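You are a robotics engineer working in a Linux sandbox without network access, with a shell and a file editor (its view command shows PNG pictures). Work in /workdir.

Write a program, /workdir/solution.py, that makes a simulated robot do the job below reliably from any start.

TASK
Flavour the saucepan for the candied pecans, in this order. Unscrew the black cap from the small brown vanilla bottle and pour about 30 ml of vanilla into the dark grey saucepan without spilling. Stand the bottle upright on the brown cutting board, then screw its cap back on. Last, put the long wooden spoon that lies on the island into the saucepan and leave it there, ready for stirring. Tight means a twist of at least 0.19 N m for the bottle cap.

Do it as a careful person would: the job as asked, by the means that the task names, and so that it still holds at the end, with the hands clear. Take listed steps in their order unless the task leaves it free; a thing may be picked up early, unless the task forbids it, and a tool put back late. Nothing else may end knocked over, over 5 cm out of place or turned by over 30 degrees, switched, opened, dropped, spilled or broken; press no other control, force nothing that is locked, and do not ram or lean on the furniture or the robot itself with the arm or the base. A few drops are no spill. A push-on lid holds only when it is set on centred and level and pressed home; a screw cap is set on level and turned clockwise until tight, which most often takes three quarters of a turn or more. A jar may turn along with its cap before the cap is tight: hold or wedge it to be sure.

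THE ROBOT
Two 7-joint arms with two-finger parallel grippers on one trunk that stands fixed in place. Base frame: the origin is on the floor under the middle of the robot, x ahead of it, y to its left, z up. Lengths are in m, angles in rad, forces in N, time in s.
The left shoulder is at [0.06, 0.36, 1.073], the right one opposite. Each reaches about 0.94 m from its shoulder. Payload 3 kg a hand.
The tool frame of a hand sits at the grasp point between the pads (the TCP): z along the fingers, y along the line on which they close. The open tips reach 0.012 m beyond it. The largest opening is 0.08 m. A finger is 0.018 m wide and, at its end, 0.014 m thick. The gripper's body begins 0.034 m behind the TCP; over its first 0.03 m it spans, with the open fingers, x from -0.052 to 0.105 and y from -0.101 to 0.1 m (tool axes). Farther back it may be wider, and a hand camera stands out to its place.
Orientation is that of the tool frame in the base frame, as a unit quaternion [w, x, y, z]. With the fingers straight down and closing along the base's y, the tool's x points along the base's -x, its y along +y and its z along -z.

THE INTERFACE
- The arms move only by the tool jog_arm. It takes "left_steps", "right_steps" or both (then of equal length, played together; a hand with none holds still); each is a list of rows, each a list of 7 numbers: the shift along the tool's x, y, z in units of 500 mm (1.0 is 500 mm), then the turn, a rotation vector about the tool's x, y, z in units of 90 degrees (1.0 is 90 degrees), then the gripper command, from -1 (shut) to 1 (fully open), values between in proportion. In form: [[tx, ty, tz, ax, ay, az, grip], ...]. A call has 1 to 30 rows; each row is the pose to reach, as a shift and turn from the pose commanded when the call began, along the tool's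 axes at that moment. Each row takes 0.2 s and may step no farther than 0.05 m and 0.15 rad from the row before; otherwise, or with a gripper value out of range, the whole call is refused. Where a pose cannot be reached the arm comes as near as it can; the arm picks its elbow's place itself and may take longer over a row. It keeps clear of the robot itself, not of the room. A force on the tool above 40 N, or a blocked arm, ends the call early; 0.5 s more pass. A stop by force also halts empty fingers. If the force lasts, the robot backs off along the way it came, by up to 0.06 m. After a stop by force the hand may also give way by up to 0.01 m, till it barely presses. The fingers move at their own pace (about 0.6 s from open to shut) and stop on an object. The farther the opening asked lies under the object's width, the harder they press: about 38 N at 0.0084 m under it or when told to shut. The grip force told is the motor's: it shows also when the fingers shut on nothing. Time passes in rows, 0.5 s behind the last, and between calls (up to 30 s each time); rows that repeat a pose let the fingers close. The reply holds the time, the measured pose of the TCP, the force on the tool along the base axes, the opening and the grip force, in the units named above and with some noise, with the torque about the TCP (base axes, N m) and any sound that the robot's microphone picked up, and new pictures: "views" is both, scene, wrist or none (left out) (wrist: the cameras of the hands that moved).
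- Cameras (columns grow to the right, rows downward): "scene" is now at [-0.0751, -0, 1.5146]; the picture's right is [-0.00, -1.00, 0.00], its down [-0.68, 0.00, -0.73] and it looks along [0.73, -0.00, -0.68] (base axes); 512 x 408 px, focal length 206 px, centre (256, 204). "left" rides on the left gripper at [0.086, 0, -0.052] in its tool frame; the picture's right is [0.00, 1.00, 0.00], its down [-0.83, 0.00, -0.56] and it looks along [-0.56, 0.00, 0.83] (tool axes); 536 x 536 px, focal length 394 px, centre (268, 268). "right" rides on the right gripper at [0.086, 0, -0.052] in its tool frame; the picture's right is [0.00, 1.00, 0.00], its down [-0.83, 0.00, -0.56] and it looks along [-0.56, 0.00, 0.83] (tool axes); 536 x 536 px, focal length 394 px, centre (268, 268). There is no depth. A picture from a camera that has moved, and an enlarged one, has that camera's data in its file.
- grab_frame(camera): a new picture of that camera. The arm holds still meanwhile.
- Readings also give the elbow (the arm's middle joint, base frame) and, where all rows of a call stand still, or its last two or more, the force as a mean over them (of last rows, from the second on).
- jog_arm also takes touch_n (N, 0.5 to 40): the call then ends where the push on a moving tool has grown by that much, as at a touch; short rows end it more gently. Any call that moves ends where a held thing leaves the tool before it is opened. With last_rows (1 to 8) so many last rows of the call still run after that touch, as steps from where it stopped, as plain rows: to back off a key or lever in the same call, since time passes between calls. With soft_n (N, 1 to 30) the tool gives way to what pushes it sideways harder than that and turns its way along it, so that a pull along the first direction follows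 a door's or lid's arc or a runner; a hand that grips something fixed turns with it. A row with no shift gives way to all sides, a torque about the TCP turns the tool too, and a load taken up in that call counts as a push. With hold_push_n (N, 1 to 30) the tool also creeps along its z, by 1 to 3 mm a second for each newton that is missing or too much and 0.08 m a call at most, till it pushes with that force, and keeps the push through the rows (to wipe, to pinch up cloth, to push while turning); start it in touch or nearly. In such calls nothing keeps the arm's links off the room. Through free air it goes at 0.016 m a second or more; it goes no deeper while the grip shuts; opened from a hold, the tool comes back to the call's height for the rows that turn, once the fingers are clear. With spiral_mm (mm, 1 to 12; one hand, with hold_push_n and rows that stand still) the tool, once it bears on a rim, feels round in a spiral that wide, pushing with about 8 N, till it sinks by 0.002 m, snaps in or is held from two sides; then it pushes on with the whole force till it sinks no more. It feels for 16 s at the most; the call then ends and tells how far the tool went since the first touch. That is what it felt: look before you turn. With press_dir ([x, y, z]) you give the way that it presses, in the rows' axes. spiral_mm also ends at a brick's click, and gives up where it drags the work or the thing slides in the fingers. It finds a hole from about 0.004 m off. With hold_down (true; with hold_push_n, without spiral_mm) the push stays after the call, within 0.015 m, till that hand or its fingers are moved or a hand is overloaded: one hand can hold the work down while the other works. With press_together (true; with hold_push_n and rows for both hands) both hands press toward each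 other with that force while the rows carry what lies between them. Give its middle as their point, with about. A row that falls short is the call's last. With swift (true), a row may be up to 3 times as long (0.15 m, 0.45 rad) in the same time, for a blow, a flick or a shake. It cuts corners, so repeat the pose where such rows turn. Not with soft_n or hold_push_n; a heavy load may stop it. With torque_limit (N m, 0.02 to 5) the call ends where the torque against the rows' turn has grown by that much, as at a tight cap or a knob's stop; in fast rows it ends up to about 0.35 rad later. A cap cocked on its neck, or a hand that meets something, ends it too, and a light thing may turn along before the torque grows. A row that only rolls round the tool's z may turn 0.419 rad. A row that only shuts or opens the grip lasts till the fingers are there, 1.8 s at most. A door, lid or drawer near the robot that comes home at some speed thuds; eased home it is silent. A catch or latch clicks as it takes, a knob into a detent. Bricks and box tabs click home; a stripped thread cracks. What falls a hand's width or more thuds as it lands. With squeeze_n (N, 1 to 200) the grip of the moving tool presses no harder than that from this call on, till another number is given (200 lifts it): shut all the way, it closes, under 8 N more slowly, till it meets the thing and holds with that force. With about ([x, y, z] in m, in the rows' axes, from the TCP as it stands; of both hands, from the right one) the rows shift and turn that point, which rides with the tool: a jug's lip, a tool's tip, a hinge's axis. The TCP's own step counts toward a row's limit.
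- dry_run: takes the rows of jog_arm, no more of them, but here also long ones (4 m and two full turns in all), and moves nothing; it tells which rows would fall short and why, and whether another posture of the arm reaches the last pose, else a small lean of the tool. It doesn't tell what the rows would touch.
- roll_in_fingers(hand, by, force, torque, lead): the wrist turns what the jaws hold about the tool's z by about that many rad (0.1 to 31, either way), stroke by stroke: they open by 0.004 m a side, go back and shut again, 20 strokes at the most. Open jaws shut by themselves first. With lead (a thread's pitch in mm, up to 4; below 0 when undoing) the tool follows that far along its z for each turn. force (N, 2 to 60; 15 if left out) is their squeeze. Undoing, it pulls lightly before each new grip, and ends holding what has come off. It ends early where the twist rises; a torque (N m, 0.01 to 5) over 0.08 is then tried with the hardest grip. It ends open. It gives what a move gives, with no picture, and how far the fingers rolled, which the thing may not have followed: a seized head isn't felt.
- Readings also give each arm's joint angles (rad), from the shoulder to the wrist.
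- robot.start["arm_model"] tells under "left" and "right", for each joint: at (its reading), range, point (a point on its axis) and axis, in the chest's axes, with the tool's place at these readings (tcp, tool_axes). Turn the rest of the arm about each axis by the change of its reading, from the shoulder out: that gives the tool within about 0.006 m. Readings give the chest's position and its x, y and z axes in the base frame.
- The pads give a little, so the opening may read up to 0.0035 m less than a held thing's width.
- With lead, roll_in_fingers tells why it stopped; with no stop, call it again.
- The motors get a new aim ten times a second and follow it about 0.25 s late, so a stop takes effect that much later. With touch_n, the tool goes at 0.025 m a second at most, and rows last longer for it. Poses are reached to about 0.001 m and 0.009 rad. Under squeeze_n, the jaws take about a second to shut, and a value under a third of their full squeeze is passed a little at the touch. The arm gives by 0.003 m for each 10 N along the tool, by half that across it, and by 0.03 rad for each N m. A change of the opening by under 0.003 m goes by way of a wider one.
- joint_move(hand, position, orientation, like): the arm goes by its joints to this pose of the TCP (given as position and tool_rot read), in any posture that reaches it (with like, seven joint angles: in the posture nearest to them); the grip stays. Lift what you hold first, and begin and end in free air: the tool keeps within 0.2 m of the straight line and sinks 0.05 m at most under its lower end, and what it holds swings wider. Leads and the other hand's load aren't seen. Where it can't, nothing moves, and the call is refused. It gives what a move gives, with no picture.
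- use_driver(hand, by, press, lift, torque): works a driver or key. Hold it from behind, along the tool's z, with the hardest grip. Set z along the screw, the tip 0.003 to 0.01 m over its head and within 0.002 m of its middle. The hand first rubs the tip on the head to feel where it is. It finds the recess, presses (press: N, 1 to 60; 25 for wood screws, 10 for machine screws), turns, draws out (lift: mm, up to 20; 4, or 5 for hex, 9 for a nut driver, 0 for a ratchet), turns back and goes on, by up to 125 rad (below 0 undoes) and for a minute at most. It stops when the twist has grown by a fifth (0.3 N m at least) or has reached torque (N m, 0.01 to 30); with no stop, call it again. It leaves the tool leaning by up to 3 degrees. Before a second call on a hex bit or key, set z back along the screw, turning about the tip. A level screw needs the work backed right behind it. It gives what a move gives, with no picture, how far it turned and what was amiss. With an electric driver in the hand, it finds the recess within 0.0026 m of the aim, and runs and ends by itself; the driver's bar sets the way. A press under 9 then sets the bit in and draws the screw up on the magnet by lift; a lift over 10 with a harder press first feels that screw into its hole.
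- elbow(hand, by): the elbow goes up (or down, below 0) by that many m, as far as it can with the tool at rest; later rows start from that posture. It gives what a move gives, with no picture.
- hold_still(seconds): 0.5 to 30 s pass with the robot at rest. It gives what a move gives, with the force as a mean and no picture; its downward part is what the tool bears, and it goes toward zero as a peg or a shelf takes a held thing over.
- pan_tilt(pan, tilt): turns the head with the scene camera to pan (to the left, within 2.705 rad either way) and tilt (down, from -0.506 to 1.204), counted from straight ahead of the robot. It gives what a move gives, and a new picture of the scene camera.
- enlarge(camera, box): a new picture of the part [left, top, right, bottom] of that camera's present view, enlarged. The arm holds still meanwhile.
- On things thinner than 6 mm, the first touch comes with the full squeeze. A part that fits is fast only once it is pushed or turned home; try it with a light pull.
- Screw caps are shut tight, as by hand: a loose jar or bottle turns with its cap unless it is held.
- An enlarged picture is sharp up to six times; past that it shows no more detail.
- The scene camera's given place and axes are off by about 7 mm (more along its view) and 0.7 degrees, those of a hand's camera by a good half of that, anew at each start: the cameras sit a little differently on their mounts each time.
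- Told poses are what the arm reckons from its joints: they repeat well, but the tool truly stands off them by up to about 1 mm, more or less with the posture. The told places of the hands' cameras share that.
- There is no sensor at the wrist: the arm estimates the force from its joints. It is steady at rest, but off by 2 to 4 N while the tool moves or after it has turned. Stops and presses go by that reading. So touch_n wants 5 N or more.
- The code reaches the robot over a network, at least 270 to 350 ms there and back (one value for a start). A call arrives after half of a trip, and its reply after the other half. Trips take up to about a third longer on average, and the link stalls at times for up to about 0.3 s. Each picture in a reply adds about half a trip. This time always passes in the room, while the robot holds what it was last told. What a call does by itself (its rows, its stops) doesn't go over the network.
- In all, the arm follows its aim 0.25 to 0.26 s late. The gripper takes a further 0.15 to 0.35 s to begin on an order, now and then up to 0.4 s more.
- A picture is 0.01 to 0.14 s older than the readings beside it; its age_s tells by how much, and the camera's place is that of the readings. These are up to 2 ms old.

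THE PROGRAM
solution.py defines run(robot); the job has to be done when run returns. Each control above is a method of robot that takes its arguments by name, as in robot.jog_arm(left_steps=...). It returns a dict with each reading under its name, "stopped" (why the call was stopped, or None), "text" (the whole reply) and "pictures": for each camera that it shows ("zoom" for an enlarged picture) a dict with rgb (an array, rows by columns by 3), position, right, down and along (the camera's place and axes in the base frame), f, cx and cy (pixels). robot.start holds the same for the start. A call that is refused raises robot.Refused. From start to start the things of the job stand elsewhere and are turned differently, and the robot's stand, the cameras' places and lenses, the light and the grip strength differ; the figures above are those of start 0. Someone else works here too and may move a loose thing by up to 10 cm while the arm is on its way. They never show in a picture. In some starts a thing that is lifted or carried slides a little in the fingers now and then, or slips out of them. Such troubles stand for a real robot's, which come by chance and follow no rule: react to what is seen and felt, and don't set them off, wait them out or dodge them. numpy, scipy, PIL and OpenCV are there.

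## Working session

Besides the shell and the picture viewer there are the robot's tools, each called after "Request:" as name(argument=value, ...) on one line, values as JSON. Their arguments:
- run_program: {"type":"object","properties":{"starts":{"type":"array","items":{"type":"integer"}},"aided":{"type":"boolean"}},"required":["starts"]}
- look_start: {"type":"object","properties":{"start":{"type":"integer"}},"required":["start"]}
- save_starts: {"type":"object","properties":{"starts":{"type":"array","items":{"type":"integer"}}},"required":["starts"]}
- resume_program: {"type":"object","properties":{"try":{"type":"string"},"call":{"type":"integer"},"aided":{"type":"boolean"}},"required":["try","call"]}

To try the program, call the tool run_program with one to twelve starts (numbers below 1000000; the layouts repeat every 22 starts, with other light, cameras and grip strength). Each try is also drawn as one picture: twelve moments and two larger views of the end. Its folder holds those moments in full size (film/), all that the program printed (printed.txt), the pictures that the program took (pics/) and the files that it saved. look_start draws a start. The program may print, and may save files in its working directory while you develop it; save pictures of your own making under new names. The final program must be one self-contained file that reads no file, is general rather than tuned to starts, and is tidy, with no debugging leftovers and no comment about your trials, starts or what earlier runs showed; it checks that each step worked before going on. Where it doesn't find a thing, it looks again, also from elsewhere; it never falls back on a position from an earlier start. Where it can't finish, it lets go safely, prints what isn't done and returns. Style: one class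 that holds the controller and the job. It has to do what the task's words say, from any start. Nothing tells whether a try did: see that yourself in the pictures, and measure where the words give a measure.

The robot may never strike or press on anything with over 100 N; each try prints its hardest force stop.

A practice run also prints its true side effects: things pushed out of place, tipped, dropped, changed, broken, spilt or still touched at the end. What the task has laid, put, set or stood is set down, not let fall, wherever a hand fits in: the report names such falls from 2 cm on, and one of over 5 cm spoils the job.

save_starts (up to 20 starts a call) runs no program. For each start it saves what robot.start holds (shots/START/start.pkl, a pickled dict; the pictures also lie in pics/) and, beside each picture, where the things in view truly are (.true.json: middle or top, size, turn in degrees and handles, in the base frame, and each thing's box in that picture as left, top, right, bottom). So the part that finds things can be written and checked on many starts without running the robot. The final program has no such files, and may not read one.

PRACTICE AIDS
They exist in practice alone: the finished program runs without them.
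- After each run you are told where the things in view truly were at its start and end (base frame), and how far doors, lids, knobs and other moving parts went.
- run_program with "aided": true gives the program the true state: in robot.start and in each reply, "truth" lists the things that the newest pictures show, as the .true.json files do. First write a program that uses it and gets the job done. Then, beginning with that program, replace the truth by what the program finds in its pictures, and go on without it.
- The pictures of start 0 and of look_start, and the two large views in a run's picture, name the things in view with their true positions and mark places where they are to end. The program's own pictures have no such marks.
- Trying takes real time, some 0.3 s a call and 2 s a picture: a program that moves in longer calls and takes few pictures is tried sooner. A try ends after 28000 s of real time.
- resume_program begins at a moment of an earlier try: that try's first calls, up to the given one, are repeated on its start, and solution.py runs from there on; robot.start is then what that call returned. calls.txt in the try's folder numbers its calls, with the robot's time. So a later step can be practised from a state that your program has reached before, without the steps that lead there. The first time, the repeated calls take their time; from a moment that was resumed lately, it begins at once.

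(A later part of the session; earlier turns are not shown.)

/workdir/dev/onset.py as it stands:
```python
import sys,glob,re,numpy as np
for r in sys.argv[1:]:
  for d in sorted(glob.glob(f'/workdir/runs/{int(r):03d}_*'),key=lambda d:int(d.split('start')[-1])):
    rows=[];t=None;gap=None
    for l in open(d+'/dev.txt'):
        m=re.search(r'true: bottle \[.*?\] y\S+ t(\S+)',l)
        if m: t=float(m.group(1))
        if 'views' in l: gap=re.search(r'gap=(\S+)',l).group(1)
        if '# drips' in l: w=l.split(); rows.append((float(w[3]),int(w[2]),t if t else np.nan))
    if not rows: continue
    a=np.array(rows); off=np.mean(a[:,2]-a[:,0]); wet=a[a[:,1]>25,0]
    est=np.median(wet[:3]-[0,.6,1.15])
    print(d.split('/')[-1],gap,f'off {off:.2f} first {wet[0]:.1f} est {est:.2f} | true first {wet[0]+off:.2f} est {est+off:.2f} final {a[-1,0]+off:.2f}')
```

Request:
run_program(starts=[37,46,48,49,50,51,52,53,54,55], aided=true)

```text
start 37: the program ran to its end; ended at 316 s after 143 calls; force stops 0; side effects: none; picture: runs/031_start37/film.png
truly, at the start (base frame, m): vanilla bottle middle [0.741, -0.178, 0.982], turned -10.0 degrees; saucepan middle [0.748, 0.089, 0.988], turned -80.0 degrees; cutting board top [0.772, 0.106, 0.921], turned 90.0 degrees; wooden spoon middle [0.55, 0.13, 0.921], turned 90.0 degrees; bottle cap middle [0.741, -0.178, 1.044], turned -10.0 degrees; cutting board middle [0.772, 0.106, 0.918], turned 89.0 degrees
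truly, at the end (base frame, m): vanilla bottle middle [0.678, -0.029, 0.988], turned -10.0 degrees; saucepan middle [0.748, 0.089, 0.988], turned -80.0 degrees; cutting board top [0.772, 0.106, 0.921], turned 90.0 degrees; wooden spoon middle [0.675, 0.161, 0.998], turned 14.0 degrees; bottle cap middle [0.678, -0.029, 1.05], turned 47.0 degrees
truly, parts that move: island top drawer slides from 0 (shut) to 390 (open) mm: 0 at the start, 0 to 0 on the way, 0 at the end

start 46: the program ran to its end; ended at 343 s after 147 calls; force stops 0; side effects: none; picture: runs/031_start46/film.png
truly, at the start (base frame, m): vanilla bottle middle [0.637, -0.217, 0.982], turned 120.0 degrees; saucepan middle [0.748, 0.139, 0.988], turned -80.0 degrees; cutting board top [0.772, 0.156, 0.921], turned 90.0 degrees; wooden spoon middle [0.55, 0.18, 0.921], turned 90.0 degrees; bottle cap middle [0.637, -0.217, 1.044], turned 120.0 degrees
truly, at the end (base frame, m): vanilla bottle middle [0.675, 0.023, 0.988], turned 124.0 degrees; saucepan middle [0.748, 0.139, 0.988], turned -80.0 degrees; cutting board top [0.772, 0.156, 0.921], turned 90.0 degrees; wooden spoon middle [0.682, 0.215, 0.994], turned 14.0 degrees; bottle cap middle [0.675, 0.023, 1.05], turned 173.0 degrees
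truly, parts that move: island top drawer slides from 0 (shut) to 390 (open) mm: 0 at the start, 0 to 0 on the way, 0 at the end

start 48: the program ran to its end; ended at 289 s after 125 calls; force stops 0; side effects: none; picture: runs/031_start48/film.png
truly, at the start (base frame, m): vanilla bottle middle [0.598, -0.192, 0.982], turned 84.0 degrees; saucepan middle [0.748, 0.139, 0.988], turned -80.0 degrees; cutting board top [0.772, 0.156, 0.921], turned 90.0 degrees; wooden spoon middle [0.546, 0.205, 0.921], turned -78.0 degrees; bottle cap middle [0.598, -0.192, 1.044], turned 84.0 degrees; bag of pecans middle [0.61, -0.365, 0.97]; small green bowl middle [0.856, -0.213, 0.949], turned 90.0 degrees
truly, at the end (base frame, m): vanilla bottle middle [0.672, 0.026, 0.988], turned 81.0 degrees; saucepan middle [0.748, 0.139, 0.988], turned -80.0 degrees; cutting board top [0.772, 0.156, 0.921], turned 90.0 degrees; wooden spoon middle [0.723, 0.276, 0.993], turned -76.0 degrees; bottle cap middle [0.672, 0.026, 1.05], turned 138.0 degrees
truly, parts that move: island top drawer slides from 0 (shut) to 390 (open) mm: 0 at the start, 0 to 0 on the way, 0 at the end

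start 49: the program ran to its end; ended at 335 s after 149 calls; force stops 0; side effects: none; picture: runs/031_start49/film.png
truly, at the start (base frame, m): vanilla bottle middle [0.708, -0.226, 0.982], turned 159.0 degrees; saucepan middle [0.748, 0.089, 0.988], turned -80.0 degrees; cutting board top [0.772, 0.106, 0.921], turned 90.0 degrees; wooden spoon middle [0.554, 0.117, 0.921], turned 83.0 degrees; bottle cap middle [0.708, -0.226, 1.044], turned 159.0 degrees; bag of pecans middle [0.61, -0.415, 0.97]; small green bowl middle [0.856, -0.262, 0.949], turned 90.0 degrees; sugar spoon middle [0.856, -0.234, 0.962], turned -88.0 degrees; cutting board middle [0.772, 0.106, 0.918], turned 89.0 degrees
truly, at the end (base frame, m): vanilla bottle middle [0.667, -0.024, 0.988], turned 155.0 degrees; saucepan middle [0.748, 0.089, 0.988], turned -80.0 degrees; cutting board top [0.772, 0.106, 0.921], turned 90.0 degrees; wooden spoon middle [0.684, 0.167, 0.993], turned 14.0 degrees; bottle cap middle [0.667, -0.024, 1.05], turned -149.0 degrees
truly, parts that move: island top drawer slides from 0 (shut) to 390 (open) mm: 0 at the start, 0 to 0 on the way, 0 at the end

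start 50: the program ran to its end; ended at 302 s after 129 calls; force stops 0; side effects: none; picture: runs/031_start50/film.png
truly, at the start (base frame, m): vanilla bottle middle [0.536, -0.238, 0.982], turned 68.0 degrees; saucepan middle [0.748, 0.039, 0.988], turned -80.0 degrees; cutting board top [0.772, 0.056, 0.921], turned 90.0 degrees; wooden spoon middle [0.55, 0.08, 0.921], turned 90.0 degrees; bottle cap middle [0.536, -0.238, 1.044], turned 68.0 degrees; bag of pecans middle [0.61, -0.465, 0.97]; small green bowl middle [0.856, -0.312, 0.949], turned 90.0 degrees; sugar spoon middle [0.856, -0.284, 0.962], turned -88.0 degrees
truly, at the end (base frame, m): vanilla bottle middle [0.673, -0.077, 0.988], turned 69.0 degrees; saucepan middle [0.748, 0.039, 0.988], turned -80.0 degrees; cutting board top [0.772, 0.056, 0.921], turned 90.0 degrees; wooden spoon middle [0.683, 0.115, 0.994], turned 14.0 degrees; bottle cap middle [0.673, -0.077, 1.05], turned 125.0 degrees
truly, parts that move: island top drawer slides from 0 (shut) to 390 (open) mm: 0 at the start, 0 to 0 on the way, 0 at the end

start 51: the program ran to its end; ended at 337 s after 140 calls; force stops 0; side effects: none; picture: runs/031_start51/film.png
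truly, at the start (base frame, m): vanilla bottle middle [0.747, -0.241, 0.982], turned 93.0 degrees; saucepan middle [0.798, 0.089, 0.988], turned -80.0 degrees; cutting board top [0.822, 0.106, 0.921], turned 90.0 degrees; wooden spoon middle [0.579, 0.048, 0.921], turned 90.0 degrees; bottle cap middle [0.747, -0.241, 1.044], turned 93.0 degrees; bag of pecans middle [0.66, -0.415, 0.97]
truly, at the end (base frame, m): vanilla bottle middle [0.722, -0.023, 0.988], turned 101.0 degrees; saucepan middle [0.798, 0.09, 0.988], turned -81.0 degrees; cutting board top [0.822, 0.106, 0.921], turned 90.0 degrees; wooden spoon middle [0.757, 0.219, 0.992], turned -59.0 degrees; bottle cap middle [0.722, -0.023, 1.05], turned 153.0 degrees
truly, parts that move: island top drawer slides from 0 (shut) to 390 (open) mm: 0 at the start, 0 to 0 on the way, 0 at the end

start 52: the program ran to its end; ended at 284 s after 126 calls; force stops 0; side effects: none; picture: runs/031_start52/film.png
truly, at the start (base frame, m): vanilla bottle middle [0.698, -0.15, 0.982], turned 142.0 degrees; saucepan middle [0.798, 0.139, 0.988], turned -80.0 degrees; cutting board top [0.822, 0.156, 0.921], turned 90.0 degrees; wooden spoon middle [0.593, 0.223, 0.921], turned 88.0 degrees; bottle cap middle [0.698, -0.15, 1.044], turned 142.0 degrees
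truly, at the end (base frame, m): vanilla bottle middle [0.714, 0.005, 0.988], turned 145.0 degrees; saucepan middle [0.798, 0.139, 0.988], turned -80.0 degrees; cutting board top [0.822, 0.156, 0.921], turned 90.0 degrees; wooden spoon middle [0.732, 0.215, 0.994], turned 14.0 degrees; bottle cap middle [0.714, 0.005, 1.05], turned -162.0 degrees
truly, parts that move: island top drawer slides from 0 (shut) to 390 (open) mm: 0 at the start, 0 to 0 on the way, 0 at the end

start 53: the program ran to its end; ended at 283 s after 129 calls; force stops 0; side effects: none; picture: runs/031_start53/film.png
truly, at the start (base frame, m): vanilla bottle middle [0.543, -0.182, 0.982], turned 168.0 degrees; saucepan middle [0.548, 0.089, 0.988], turned -80.0 degrees; cutting board top [0.572, 0.106, 0.921], turned 90.0 degrees; wooden spoon middle [0.34, 0.072, 0.921], turned 95.0 degrees; bottle cap middle [0.543, -0.182, 1.044], turned 168.0 degrees; bag of pecans middle [0.41, -0.415, 0.97]; small green bowl middle [0.656, -0.263, 0.949], turned 90.0 degrees; sugar spoon middle [0.656, -0.235, 0.962], turned -88.0 degrees; tasting spoon middle [0.807, 0.259, 0.971], turned 101.0 degrees; cutting board middle [0.572, 0.106, 0.918], turned 89.0 degrees; tasting spoon middle [0.814, 0.248, 0.972], turned -112.0 degrees; tasting spoon middle [0.81, 0.262, 0.971], turned 52.0 degrees; tasting spoon middle [0.816, 0.252, 0.971], turned -63.0 degrees
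truly, at the end (base frame, m): vanilla bottle middle [0.471, -0.025, 0.988], turned 172.0 degrees; saucepan middle [0.547, 0.088, 0.988], turned -79.0 degrees; cutting board top [0.572, 0.106, 0.921], turned 90.0 degrees; wooden spoon middle [0.482, 0.167, 0.993], turned 13.0 degrees; bottle cap middle [0.471, -0.025, 1.05], turned -135.0 degrees
truly, parts that move: island top drawer slides from 0 (shut) to 390 (open) mm: 0 at the start, 0 to 0 on the way, 0 at the end

start 54: the program ran to its end; ended at 297 s after 130 calls; force stops 0; side effects: none; picture: runs/031_start54/film.png
truly, at the start (base frame, m): vanilla bottle middle [0.591, -0.11, 0.982], turned -98.0 degrees; saucepan middle [0.748, 0.139, 0.988], turned -80.0 degrees; cutting board top [0.772, 0.156, 0.921], turned 90.0 degrees; wooden spoon middle [0.529, 0.26, 0.921], turned 94.0 degrees; bottle cap middle [0.591, -0.11, 1.044], turned -98.0 degrees; bag of pecans middle [0.61, -0.365, 0.97]
truly, at the end (base frame, m): vanilla bottle middle [0.671, 0.028, 0.988], turned -102.0 degrees; saucepan middle [0.748, 0.139, 0.988], turned -80.0 degrees; cutting board top [0.772, 0.156, 0.921], turned 90.0 degrees; wooden spoon middle [0.685, 0.213, 0.993], turned 14.0 degrees; bottle cap middle [0.671, 0.028, 1.05], turned -36.0 degrees
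truly, parts that move: island top drawer slides from 0 (shut) to 390 (open) mm: 0 at the start, 0 to 0 on the way, 0 at the end

start 55: the program ran to its end; ended at 294 s after 127 calls; force stops 0; side effects: none; picture: runs/031_start55/film.png
truly, at the start (base frame, m): vanilla bottle middle [0.665, -0.176, 0.982], turned 2.0 degrees; saucepan middle [0.798, 0.089, 0.988], turned -80.0 degrees; cutting board top [0.822, 0.106, 0.921], turned 90.0 degrees; wooden spoon middle [0.6, 0.13, 0.921], turned 90.0 degrees; bottle cap middle [0.665, -0.176, 1.044], turned 2.0 degrees; bag of pecans middle [0.66, -0.415, 0.97]
truly, at the end (base frame, m): vanilla bottle middle [0.724, -0.025, 0.988], turned 0.0 degrees; saucepan middle [0.798, 0.089, 0.988], turned -80.0 degrees; cutting board top [0.822, 0.106, 0.921], turned 90.0 degrees; wooden spoon middle [0.735, 0.166, 0.993], turned 14.0 degrees; bottle cap middle [0.724, -0.025, 1.05], turned 58.0 degrees
truly, parts that move: island top drawer slides from 0 (shut) to 390 (open) mm: 0 at the start, 0 to 0 on the way, 0 at the end
```

```bash
cd /workdir/dev; ./sum 31 tight offset | sed 's/stopped in row 3 (right hand): it sank[^[]*/SPIRAL /'; python3 onset.py 31; cat > margins.py <<'EOF'
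import sys,glob,re,numpy as np,collections
S=collections.defaultdict(list)
for r in sys.argv[1:]:
  for d in sorted(glob.glob(f'/workdir/runs/{int(r):03d}_*')):
    n=0;step='';tag=d.split('/')[-1].replace('start','')[1:]
    for l in open(d+'/dev.txt'):
        m=re.match(r'\[(\d+)\]',l)
        if m:
            n=int(m.group(1)); f=re.search(r'F=\[(.*?)\]',l)
            if f: S['-force'].append((-round(float(np.linalg.norm(eval(f.group(1))))),tag,n))
        if 'STEP' in l: step=l.split()[2]
        w=l.split('ERR')[0].replace('[',' ').replace(']',' ').split()
        if w[:1]!=['#']: continue
        k=w[1]
        if k=='pan': S['pan'].append((float(w[8]),tag,n))
        if k in('cap','neck'): S[k].append((float(w[5]),tag,n))
        if k=='board' and n: S[k].append((float(w[6]),tag,n))
        if k=='spoon':
            if len(w)==6: S['inpan'].append((float(w[5]),tag,n))
            elif len(w)==8: S['held'].append((float(w[7]),tag,n))
            elif abs(float(w[5]))>1: S['spoon'].append((float(w[6]),tag,n))
            else: S['lies'].append((float(w[5]),tag,n))
for k,v in S.items(): print(k,len(v),' '.join(f'{a:.2f}({b}:{c})' for a,b,c in sorted(v)[:6]))
EOF
python3 margins.py 30 31
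```

```text
031_start37 143 screw_c[86]SPIRAL [91]tight 4.537 [108]offset -0.045 0.0132 [118]offset -0.01 0.0349 
031_start46 147 [109]tight 4.52 [126]offset -0.045 0.0135 
031_start48 125 [89]tight 4.537 [106]offset -0.065 0.0135 
031_start49 149 screw_c[97]SPIRAL [102]tight 4.52 [119]offset -0.025 0.0155 [129]offset -0.1 0.0128 
031_start50 129 screw_c[86]SPIRAL [91]tight 4.52 [108]offset -0.045 0.0133 
031_start51 140 screw_c[97]short right [ 0.0005  0.0021 -0.0104]  [102]tight 4.52 [119]offset -0.01 0.0238 
031_start52 126 [89]tight 4.537 [106]offset -0.07 0.0128 
031_start53 129 [91]tight 4.52 [108]offset -0.01 0.0313 
031_start54 130 screw_c[87]SPIRAL [92]tight 4.537 [109]offset 0.01 0.0129 add_spo[124]SLIP 
031_start55 127 [89]tight 4.52 [106]offset -0.045 0.0135 
031_start37 0.0583 off 0.20 first 77.5 est 77.33 | true first 77.67 est 77.53 final 81.72
031_start46 0.0582 off 0.04 first 76.9 est 76.92 | true first 76.96 est 76.96 final 81.21
031_start48 0.0589 off -0.05 first 77.3 est 77.17 | true first 77.24 est 77.12 final 81.31
031_start49 0.0581 off 0.04 first 77.7 est 77.54 | true first 77.76 est 77.58 final 81.87
031_start50 0.059 off -0.01 first 77.2 est 77.17 | true first 77.21 est 77.16 final 81.35
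031_start51 0.0587 off 0.22 first 77.1 est 77.35 | true first 77.32 est 77.58 final 81.77
031_start52 0.0591 off 0.01 first 77.0 est 76.88 | true first 77.00 est 76.89 final 80.98
031_start53 0.0594 off 0.09 first 77.4 est 77.22 | true first 77.46 est 77.31 final 81.62
031_start54 0.0583 off -0.15 first 77.7 est 77.66 | true first 77.58 est 77.50 final 81.49
031_start55 0.0582 off -0.00 first 77.0 est 77.37 | true first 76.96 est 77.37 final 81.58
-force 2188 -37.00(30_37:46) -30.00(30_37:41) -27.00(30_37:43) -25.00(30_37:45) -14.00(30_35:103) -14.00(30_35:105)
board 40 0.50(30_22:1) 0.55(30_37:1) 0.55(31_37:1) 0.62(31_54:1) 0.65(31_52:1) 0.67(30_44:1)
pan 103 0.53(30_37:60) 0.53(30_44:41) 0.54(31_37:42) 0.54(31_50:42) 0.54(31_48:42) 0.55(30_42:41)
cap 66 0.56(31_37:97) 0.58(30_40:106) 0.60(31_55:95) 0.60(30_33:93) 0.60(31_54:98) 0.62(30_22:95)
neck 73 0.15(31_49:38) 0.27(30_37:39) 0.87(30_44:39) 0.87(31_50:40) 0.88(31_53:40) 0.89(31_48:40)
spoon 66 0.79(31_54:107) 0.79(30_42:103) 0.81(31_54:109) 0.83(30_42:105) 0.85(30_40:115) 0.86(30_40:117)
lies 22 0.14(31_49:121) 0.20(31_37:110) 0.90(31_54:111) 0.93(30_39:107) 0.94(30_42:107) 0.94(31_51:121)
held 23 0.49(30_42:116) 0.49(30_39:116) 0.56(30_34:128) 0.58(30_40:128) 0.62(30_44:117) 0.68(30_22:117)
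inpan 20 0.68(30_34:136) 0.69(30_22:129) 0.70(30_42:124) 0.72(30_44:125) 0.72(30_40:136) 0.73(31_51:140)
```

```bash
cd /workdir/dev && ./ev 031_start46 8 34 | cut -c1-200 | grep -v "pan \[.*spoon.*xx"; echo; ./ev 031_start51 8 20 | cut -c1-200;  ./ev 031_start51 93 99 | cut -c1-300; echo; ./ev 031_start54 112 130 | cut -c1-220
```

```text
[8] t=17.9 jog_arm {right_steps: 6} p=[0.6388,-0.2173,1.0875] gap=0.06 F=[-1.0,1.5,-0.3] Tz=0.16
[9] t=17.9 grab_frame {camera: right}
      true: bottle [0.637,-0.217,0.982] y120 t0 | pan [0.748,0.139,0.988] y-80 t0 | spoon [0.55,0.18,0.921] y90 t0 | cap [0.637,-0.217,1.044] y120 t0
   # cap [ 0.638  -0.2176  1.052 ] 0.8299 0.0415 ERR [ 1.  -0.6 -0.5]
[10] t=20.9 jog_arm {right_steps: 7} p=[0.6378,-0.2172,1.0456] gap=0.06 F=[-1.0,0.7,0.0] Tz=0.11
[11] t=23.1 jog_arm {right_steps: 1} p=[0.6379,-0.2171,1.0459] gap=0.0297 F=[-1.6,0.8,0.0] Tz=0.12
[12] t=25.2 jog_arm {right_steps: 6} p=[0.6379,-0.2175,1.0724] gap=0.0297 F=[-1.9,0.3,-4.1] Tz=-0.08
[13] t=30.0 jog_arm {right_steps: 20} p=[0.6548,-0.0953,1.0714] gap=0.0297 F=[-1.8,-0.2,-3.1] Tz=0.03
[14] t=35.0 jog_arm {right_steps: 20} p=[0.6718,0.0259,1.0719] gap=0.0297 F=[-1.5,-0.7,-4.1] Tz=0.09
[15] t=38.1 jog_arm {right_steps: 11,touch_n: 7} p=[0.672,0.0263,1.0523] gap=0.0297 F=[1.0,0.4,-0.6] Tz=-0.03
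[16] t=40.2 jog_arm {left_steps: 6} p=[0.6016,0.0259,0.9991] gap=0.08 F=[-0.5,-2.5,2.0] Tz=0.71
[17] t=42.9 jog_arm {left_steps: 9} p=[0.6717,0.0264,0.9784] gap=0.08 F=[-1.2,-1.6,0.9] Tz=0.67
[18] t=45.0 jog_arm {left_steps: 1} p=[0.6714,0.0261,0.9785] gap=0.0591 F=[-0.1,-2.4,0.7] Tz=0.72
   # STEP open_bottle
[19] t=46.5 jog_arm {right_steps: 1} p=[0.6719,0.0262,1.0508] gap=0.0416 F=[1.3,1.2,1.5] Tz=-0.03
[20] t=49.2 jog_arm {right_steps: 9} p=[0.6714,0.0265,1.0527] gap=0.0416 F=[1.8,1.5,0.3] Tz=0.11
[21] t=51.2 jog_arm {right_steps: 1} p=[0.6709,0.0262,1.0526] gap=0.0297 F=[1.0,1.0,2.0] Tz=0.1
[22] t=55.3 jog_arm {right_steps: 16} p=[0.6712,0.0263,1.0537] gap=0.0297 F=[1.3,1.1,4.6] Tz=-0.22
[23] t=57.1 jog_arm {right_steps: 1} p=[0.6714,0.0263,1.0532] gap=0.0416 F=[2.0,0.7,2.8] Tz=-0.23
[24] t=61.1 jog_arm {right_steps: 16} p=[0.6714,0.0261,1.0534] gap=0.0416 F=[1.9,1.7,0.3] Tz=0.12
[25] t=62.6 jog_arm {right_steps: 1} p=[0.6714,0.0261,1.0534] gap=0.0294 F=[1.6,1.8,0.5] Tz=0.13
[26] t=66.7 jog_arm {right_steps: 16} p=[0.6716,0.0266,1.0546] gap=0.0294 F=[-2.7,-0.3,-0.3] Tz=-0.19
[27] t=68.5 jog_arm {right_steps: 1} p=[0.6719,0.026,1.054] gap=0.0423 F=[-0.4,-0.1,0.0] Tz=-0.22
[28] t=72.5 jog_arm {right_steps: 16} p=[0.6719,0.026,1.0543] gap=0.0423 F=[0.5,1.6,0.9] Tz=0.06
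[29] t=74.5 jog_arm {right_steps: 1} p=[0.6719,0.0257,1.0541] gap=0.0297 F=[-0.3,0.9,1.0] Tz=0.08
[30] t=78.6 jog_arm {right_steps: 16} p=[0.6714,0.0265,1.0546] gap=0.0297 F=[0.4,0.4,1.0] Tz=-0.11
[31] t=81.2 jog_arm {right_steps: 8,touch_n: 12} p=[0.6718,0.0261,1.0709] gap=0.0297 F=[0.2,0.2,-0.6] Tz=-0.09
[32] t=82.9 jog_arm {right_steps: 4} p=[0.6717,0.0259,1.0945] gap=0.0297 F=[0.3,1.1,0.6] Tz=-0.13
[33] t=82.9 grab_frame {camera: left}
      true: bottle [0.671,0.026,0.988] y119 t0 | pan [0.748,0.139,0.988] y-80 t0 | spoon [0.55,0.18,0.921] y90 t0 | cap [0.671,0.025,1.094] y85 t0
   # neck [0.6726 0.0261 1.053 ] 0.9532 [ 0.0002  0.0003 -0.002 ] ERR [ 1.6  0.1 -2. ]
[34] t=85.8 jog_arm {right_steps: 6} p=[0.6715,0.0259,1.1656] gap=0.0297 F=[0.1,1.7,0.0] Tz=-0.12
   # STEP pour

[8] t=17.8 jog_arm {right_steps: 6} p=[0.7496,-0.2418,1.0876] gap=0.0601 F=[0.4,-0.1,1.8] Tz=0.07
[9] t=17.8 grab_frame {camera: right}
      true: bottle [0.747,-0.241,0.982] y93 t0 | pan [0.798,0.089,0.988] y-80 t0 | spoon [0.579,0.048,0.921] y90 t0 | cap [0.747,-0.241,1.044] y93 t0
   # cap [ 0.7499 -0.2408  1.052 ] 0.7547 0.0886 ERR [ 2.9  0.2 -0.5]
[10] t=20.7 jog_arm {right_steps: 7} p=[0.7496,-0.2416,1.0462] gap=0.0601 F=[0.0,-0.2,1.2] Tz=0.22
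[11] t=22.1 jog_arm {right_steps: 1} p=[0.7495,-0.2414,1.0461] gap=0.0299 F=[0.1,0.6,1.2] Tz=0.18
[12] t=24.1 jog_arm {right_steps: 6} p=[0.7496,-0.2411,1.0722] gap=0.0 F=[0.4,-1.2,0.5] Tz=-0.1
[13] t=25.7 jog_arm {right_steps: 1} p=[0.7495,-0.2411,1.072] gap=0.0601 F=[0.2,-1.4,0.4] Tz=-0.1
[14] t=27.6 jog_arm {right_steps: 5} p=[0.749,-0.2411,1.1652] gap=0.0601 F=[0.5,-0.9,-0.3] Tz=-0.06
[15] t=30.1 jog_arm {right_steps: 8} p=[0.5736,-0.2413,1.2926] gap=0.0601 F=[1.0,-1.1,0.3] Tz=0.07
[16] t=30.1 grab_frame {camera: right}
      true: bottle [0.747,-0.249,0.982] y95 t0 | pan [0.798,0.089,0.988] y-80 t0 | spoon [0.579,0.048,0.921] y90 t0 | cap [0.747,-0.249,1.044] y95 t0
   # bottle [ 0.7469 -0.2478  0.915 ] [0.2417 0.3784 0.4705 0.4726 0.4739 0.7658] ERR [-0.1  1.2  0. ]
   # fallen [ 0.7506 -0.2486  0.9835] [0. 0. 1.] 1.0874 0.8023 0.7999 ERR [3.6 0.4 1.5]
[17] t=40.1 jog_arm {right_steps: 9} p=[0.768,-0.2484,1.1528] gap=0.0601 F=[0.6,-0.8,0.6] Tz=0.08
[18] t=40.1 grab_frame {camera: right}
      true: bottle [0.747,-0.249,0.982] y95 t0 | pan [0.798,0.089,0.988] y-80 t0 | spoon [0.579,0.048,0.921] y90 t0 | cap [0.747,-0.249,1.044] y95 t0
   # cap [ 0.7498 -0.249   1.052 ] 0.67 0.032 ERR [ 2.8  0.  -0.5]
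[19] t=42.8 jog_arm {right_steps: 6} p=[0.7492,-0.2499,1.0872] gap=0.0601 F=[0.3,-0.1,0.8] Tz=0.06
[20] t=42.8 grab_frame {camera: right}
      true: bottle [0.747,-0.249,0.982] y95 t0 | pan [0.798,0.089,0.988] y-80 t0 | spoon [0.579,0.048,0.921] y90 t0 | cap [0.747,-0.249,1.044] y95 t0
   # cap [ 0.7499 -0.2489  1.052 ] 0.7681 0.0954 ERR [ 2.9  0.1 -0.5]
[93] t=201.3 jog_arm {right_steps: 8} p=[0.7237,-0.0228,1.0996] gap=0.0295 F=[-1.4,-0.3,-0.1] Tz=0.18
[94] t=202.9 jog_arm {right_steps: 4} p=[0.7236,-0.0235,1.0732] gap=0.0295 F=[-1.2,-0.2,-0.6] Tz=0.22
[95] t=205.4 jog_arm {right_steps: 11,touch_n: 7} p=[0.7236,-0.0232,1.0653] gap=0.0295 F=[-0.4,-0.6,1.4] Tz=0.01 stopped in row 8 (right hand): the force on the tool changed by as much as was asked; 
[96] t=207.3 jog_arm {right_steps: 8,touch_n: 7} p=[0.7234,-0.0227,1.0648] gap=0.0295 F=[-0.1,0.3,-0.1] Tz=-0.02 stopped in row 5 (right hand): the force on the tool changed by as much as was asked; 
[97] t=225.3 jog_arm {right_steps: 3,hold_push_n: 8,spiral_mm: 5} p=[0.7246,-0.0203,1.0544] gap=0.0295 F=[0.5,1.5,6.0] Tz=-0.11 the right tool went since the first touch: [0.0018,0.0022,-0.0001]
   # seat [ 0.0005  0.0021 -0.0004]
[98] t=232.8 roll_in_fingers {hand: right,by: 1.9,force: 38,torque: 0.38,lead: 3.0} p=[0.7228,-0.0221,1.0492] gap=0.0457 F=[0.4,-0.5,0.4] Tz=-0.09 fingers rolled: 1.902 strokes: 2
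[99] t=236.8 jog_arm {right_steps: 16} p=[0.7255,-0.0203,1.0493] gap=0.0457 F=[0.9,-0.3,-0.2] Tz=-0.17

[112] t=266.7 jog_arm {left_steps: 14,touch_n: 7} p=[0.5284,0.2704,0.9272] gap=0.0346 F=[0.5,1.3,0.2] Tz=0.03 stopped in row 14 (left hand): the force on the tool changed by as much as was asked; 
[113] t=267.7 jog_arm {left_steps: 1} p=[0.5284,0.2706,0.9285] gap=0.0346 F=[0.4,-0.6,-0.4] Tz=0.06
[114] t=269.2 jog_arm {left_steps: 1} p=[0.5284,0.2706,0.9283] gap=0.0106 F=[0.4,-0.4,-0.5] Tz=0.03
[115] t=272.4 jog_arm {left_steps: 12} p=[0.5281,0.2705,1.0832] gap=0.0106 F=[1.2,0.5,-0.8] Tz=-0.12
[116] t=272.4 dry_run {left_steps: 2} left hand would fall short: row 1,2 (row 1: joint 7 at its end (1 is at the shoulder); short by 0.02 m and 0.087 rad; another posture of the arm reaches the last pose)
[117] t=272.4 dry_run {left_steps: 2} left hand would fall short: row 1,2 (row 1: joint 7 at its end (1 is at the shoulder); short by 0.061 m and 0.314 rad; another posture of the arm reaches the last pose)
[118] t=272.4 dry_run {left_steps: 2} every row is in reach
   # heading 15.0
[119] t=277.4 jog_arm {left_steps: 15} p=[0.6819,0.217,1.1222] gap=0.0106 F=[0.5,-0.6,-5.0] Tz=0.07
[120] t=280.7 jog_arm {right_steps: 12} p=[0.5724,-0.0209,1.3059] gap=0.0454 F=[2.3,0.9,3.5] Tz=-0.05
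[121] t=280.7 grab_frame {camera: right}
      true: bottle [0.671,0.028,0.988] y-102 t0 | pan [0.748,0.139,0.988] y-80 t0 | spoon [0.67,0.213,1.121] y15 t28 | cap [0.671,0.028,1.05] y-36 t0
   # pan [0.7354 0.2275 0.921 ] [0.0871 0.377  0.6811 0.7407] ERR [2.8 1.4]
[122] t=280.7 grab_frame {camera: right}
      true: bottle [0.671,0.028,0.988] y-102 t0 | pan [0.748,0.139,0.988] y-80 t0 | spoon [0.67,0.213,1.121] y15 t28 | cap [0.671,0.028,1.05] y-36 t0
   # spoon [0.6728 0.2149 1.1198] [0.007] [0.02] 0.6883 ERR [ 2.8  1.9 -1.2]
[123] t=284.9 jog_arm {left_steps: 10} p=[0.6874,0.2166,1.0281] gap=0.0104 F=[2.1,-0.4,-4.6] Tz=-0.18
[124] t=287.3 jog_arm {left_steps: 14,touch_n: 7} p=[0.688,0.2159,1.0164] gap=0.0 F=[-0.8,1.0,0.6] Tz=0.07 stopped in row 8 (left hand): the held thing left the tool; 
   # rest [ 0.0001 -0.0004  0.0135]
[125] t=288.6 jog_arm {left_steps: 1} p=[0.6878,0.2159,1.0164] gap=0.02 F=[-0.5,1.8,-0.2] Tz=0.13
[126] t=290.0 jog_arm {left_steps: 1} p=[0.6878,0.2158,1.0164] gap=0.04 F=[-0.5,2.0,-0.5] Tz=0.12
[127] t=292.1 jog_arm {left_steps: 6} p=[0.6879,0.2161,1.0628] gap=0.04 F=[-1.0,0.6,-0.8] Tz=-0.01
[128] t=294.9 jog_arm {left_steps: 10} p=[0.533,0.3084,1.2848] gap=0.04 F=[0.2,1.0,0.3] Tz=0.1
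[129] t=296.0 jog_arm {right_steps: 1} p=[0.5726,-0.0212,1.3057] gap=0.0454 F=[3.4,0.9,2.0] Tz=0.06
[130] t=296.0 grab_frame {camera: right}
      true: bottle [0.671,0.028,0.988] y-102 t0 | pan [0.748,0.139,0.988] y-80 t0 | spoon [0.685,0.213,0.993] y14 t29 | cap [0.671,0.028,1.05] y-36 t0
   # spoon [0.6439 0.2023 1.0179] 0.7624 ERR [-41.1 -10.7  24.9]
```

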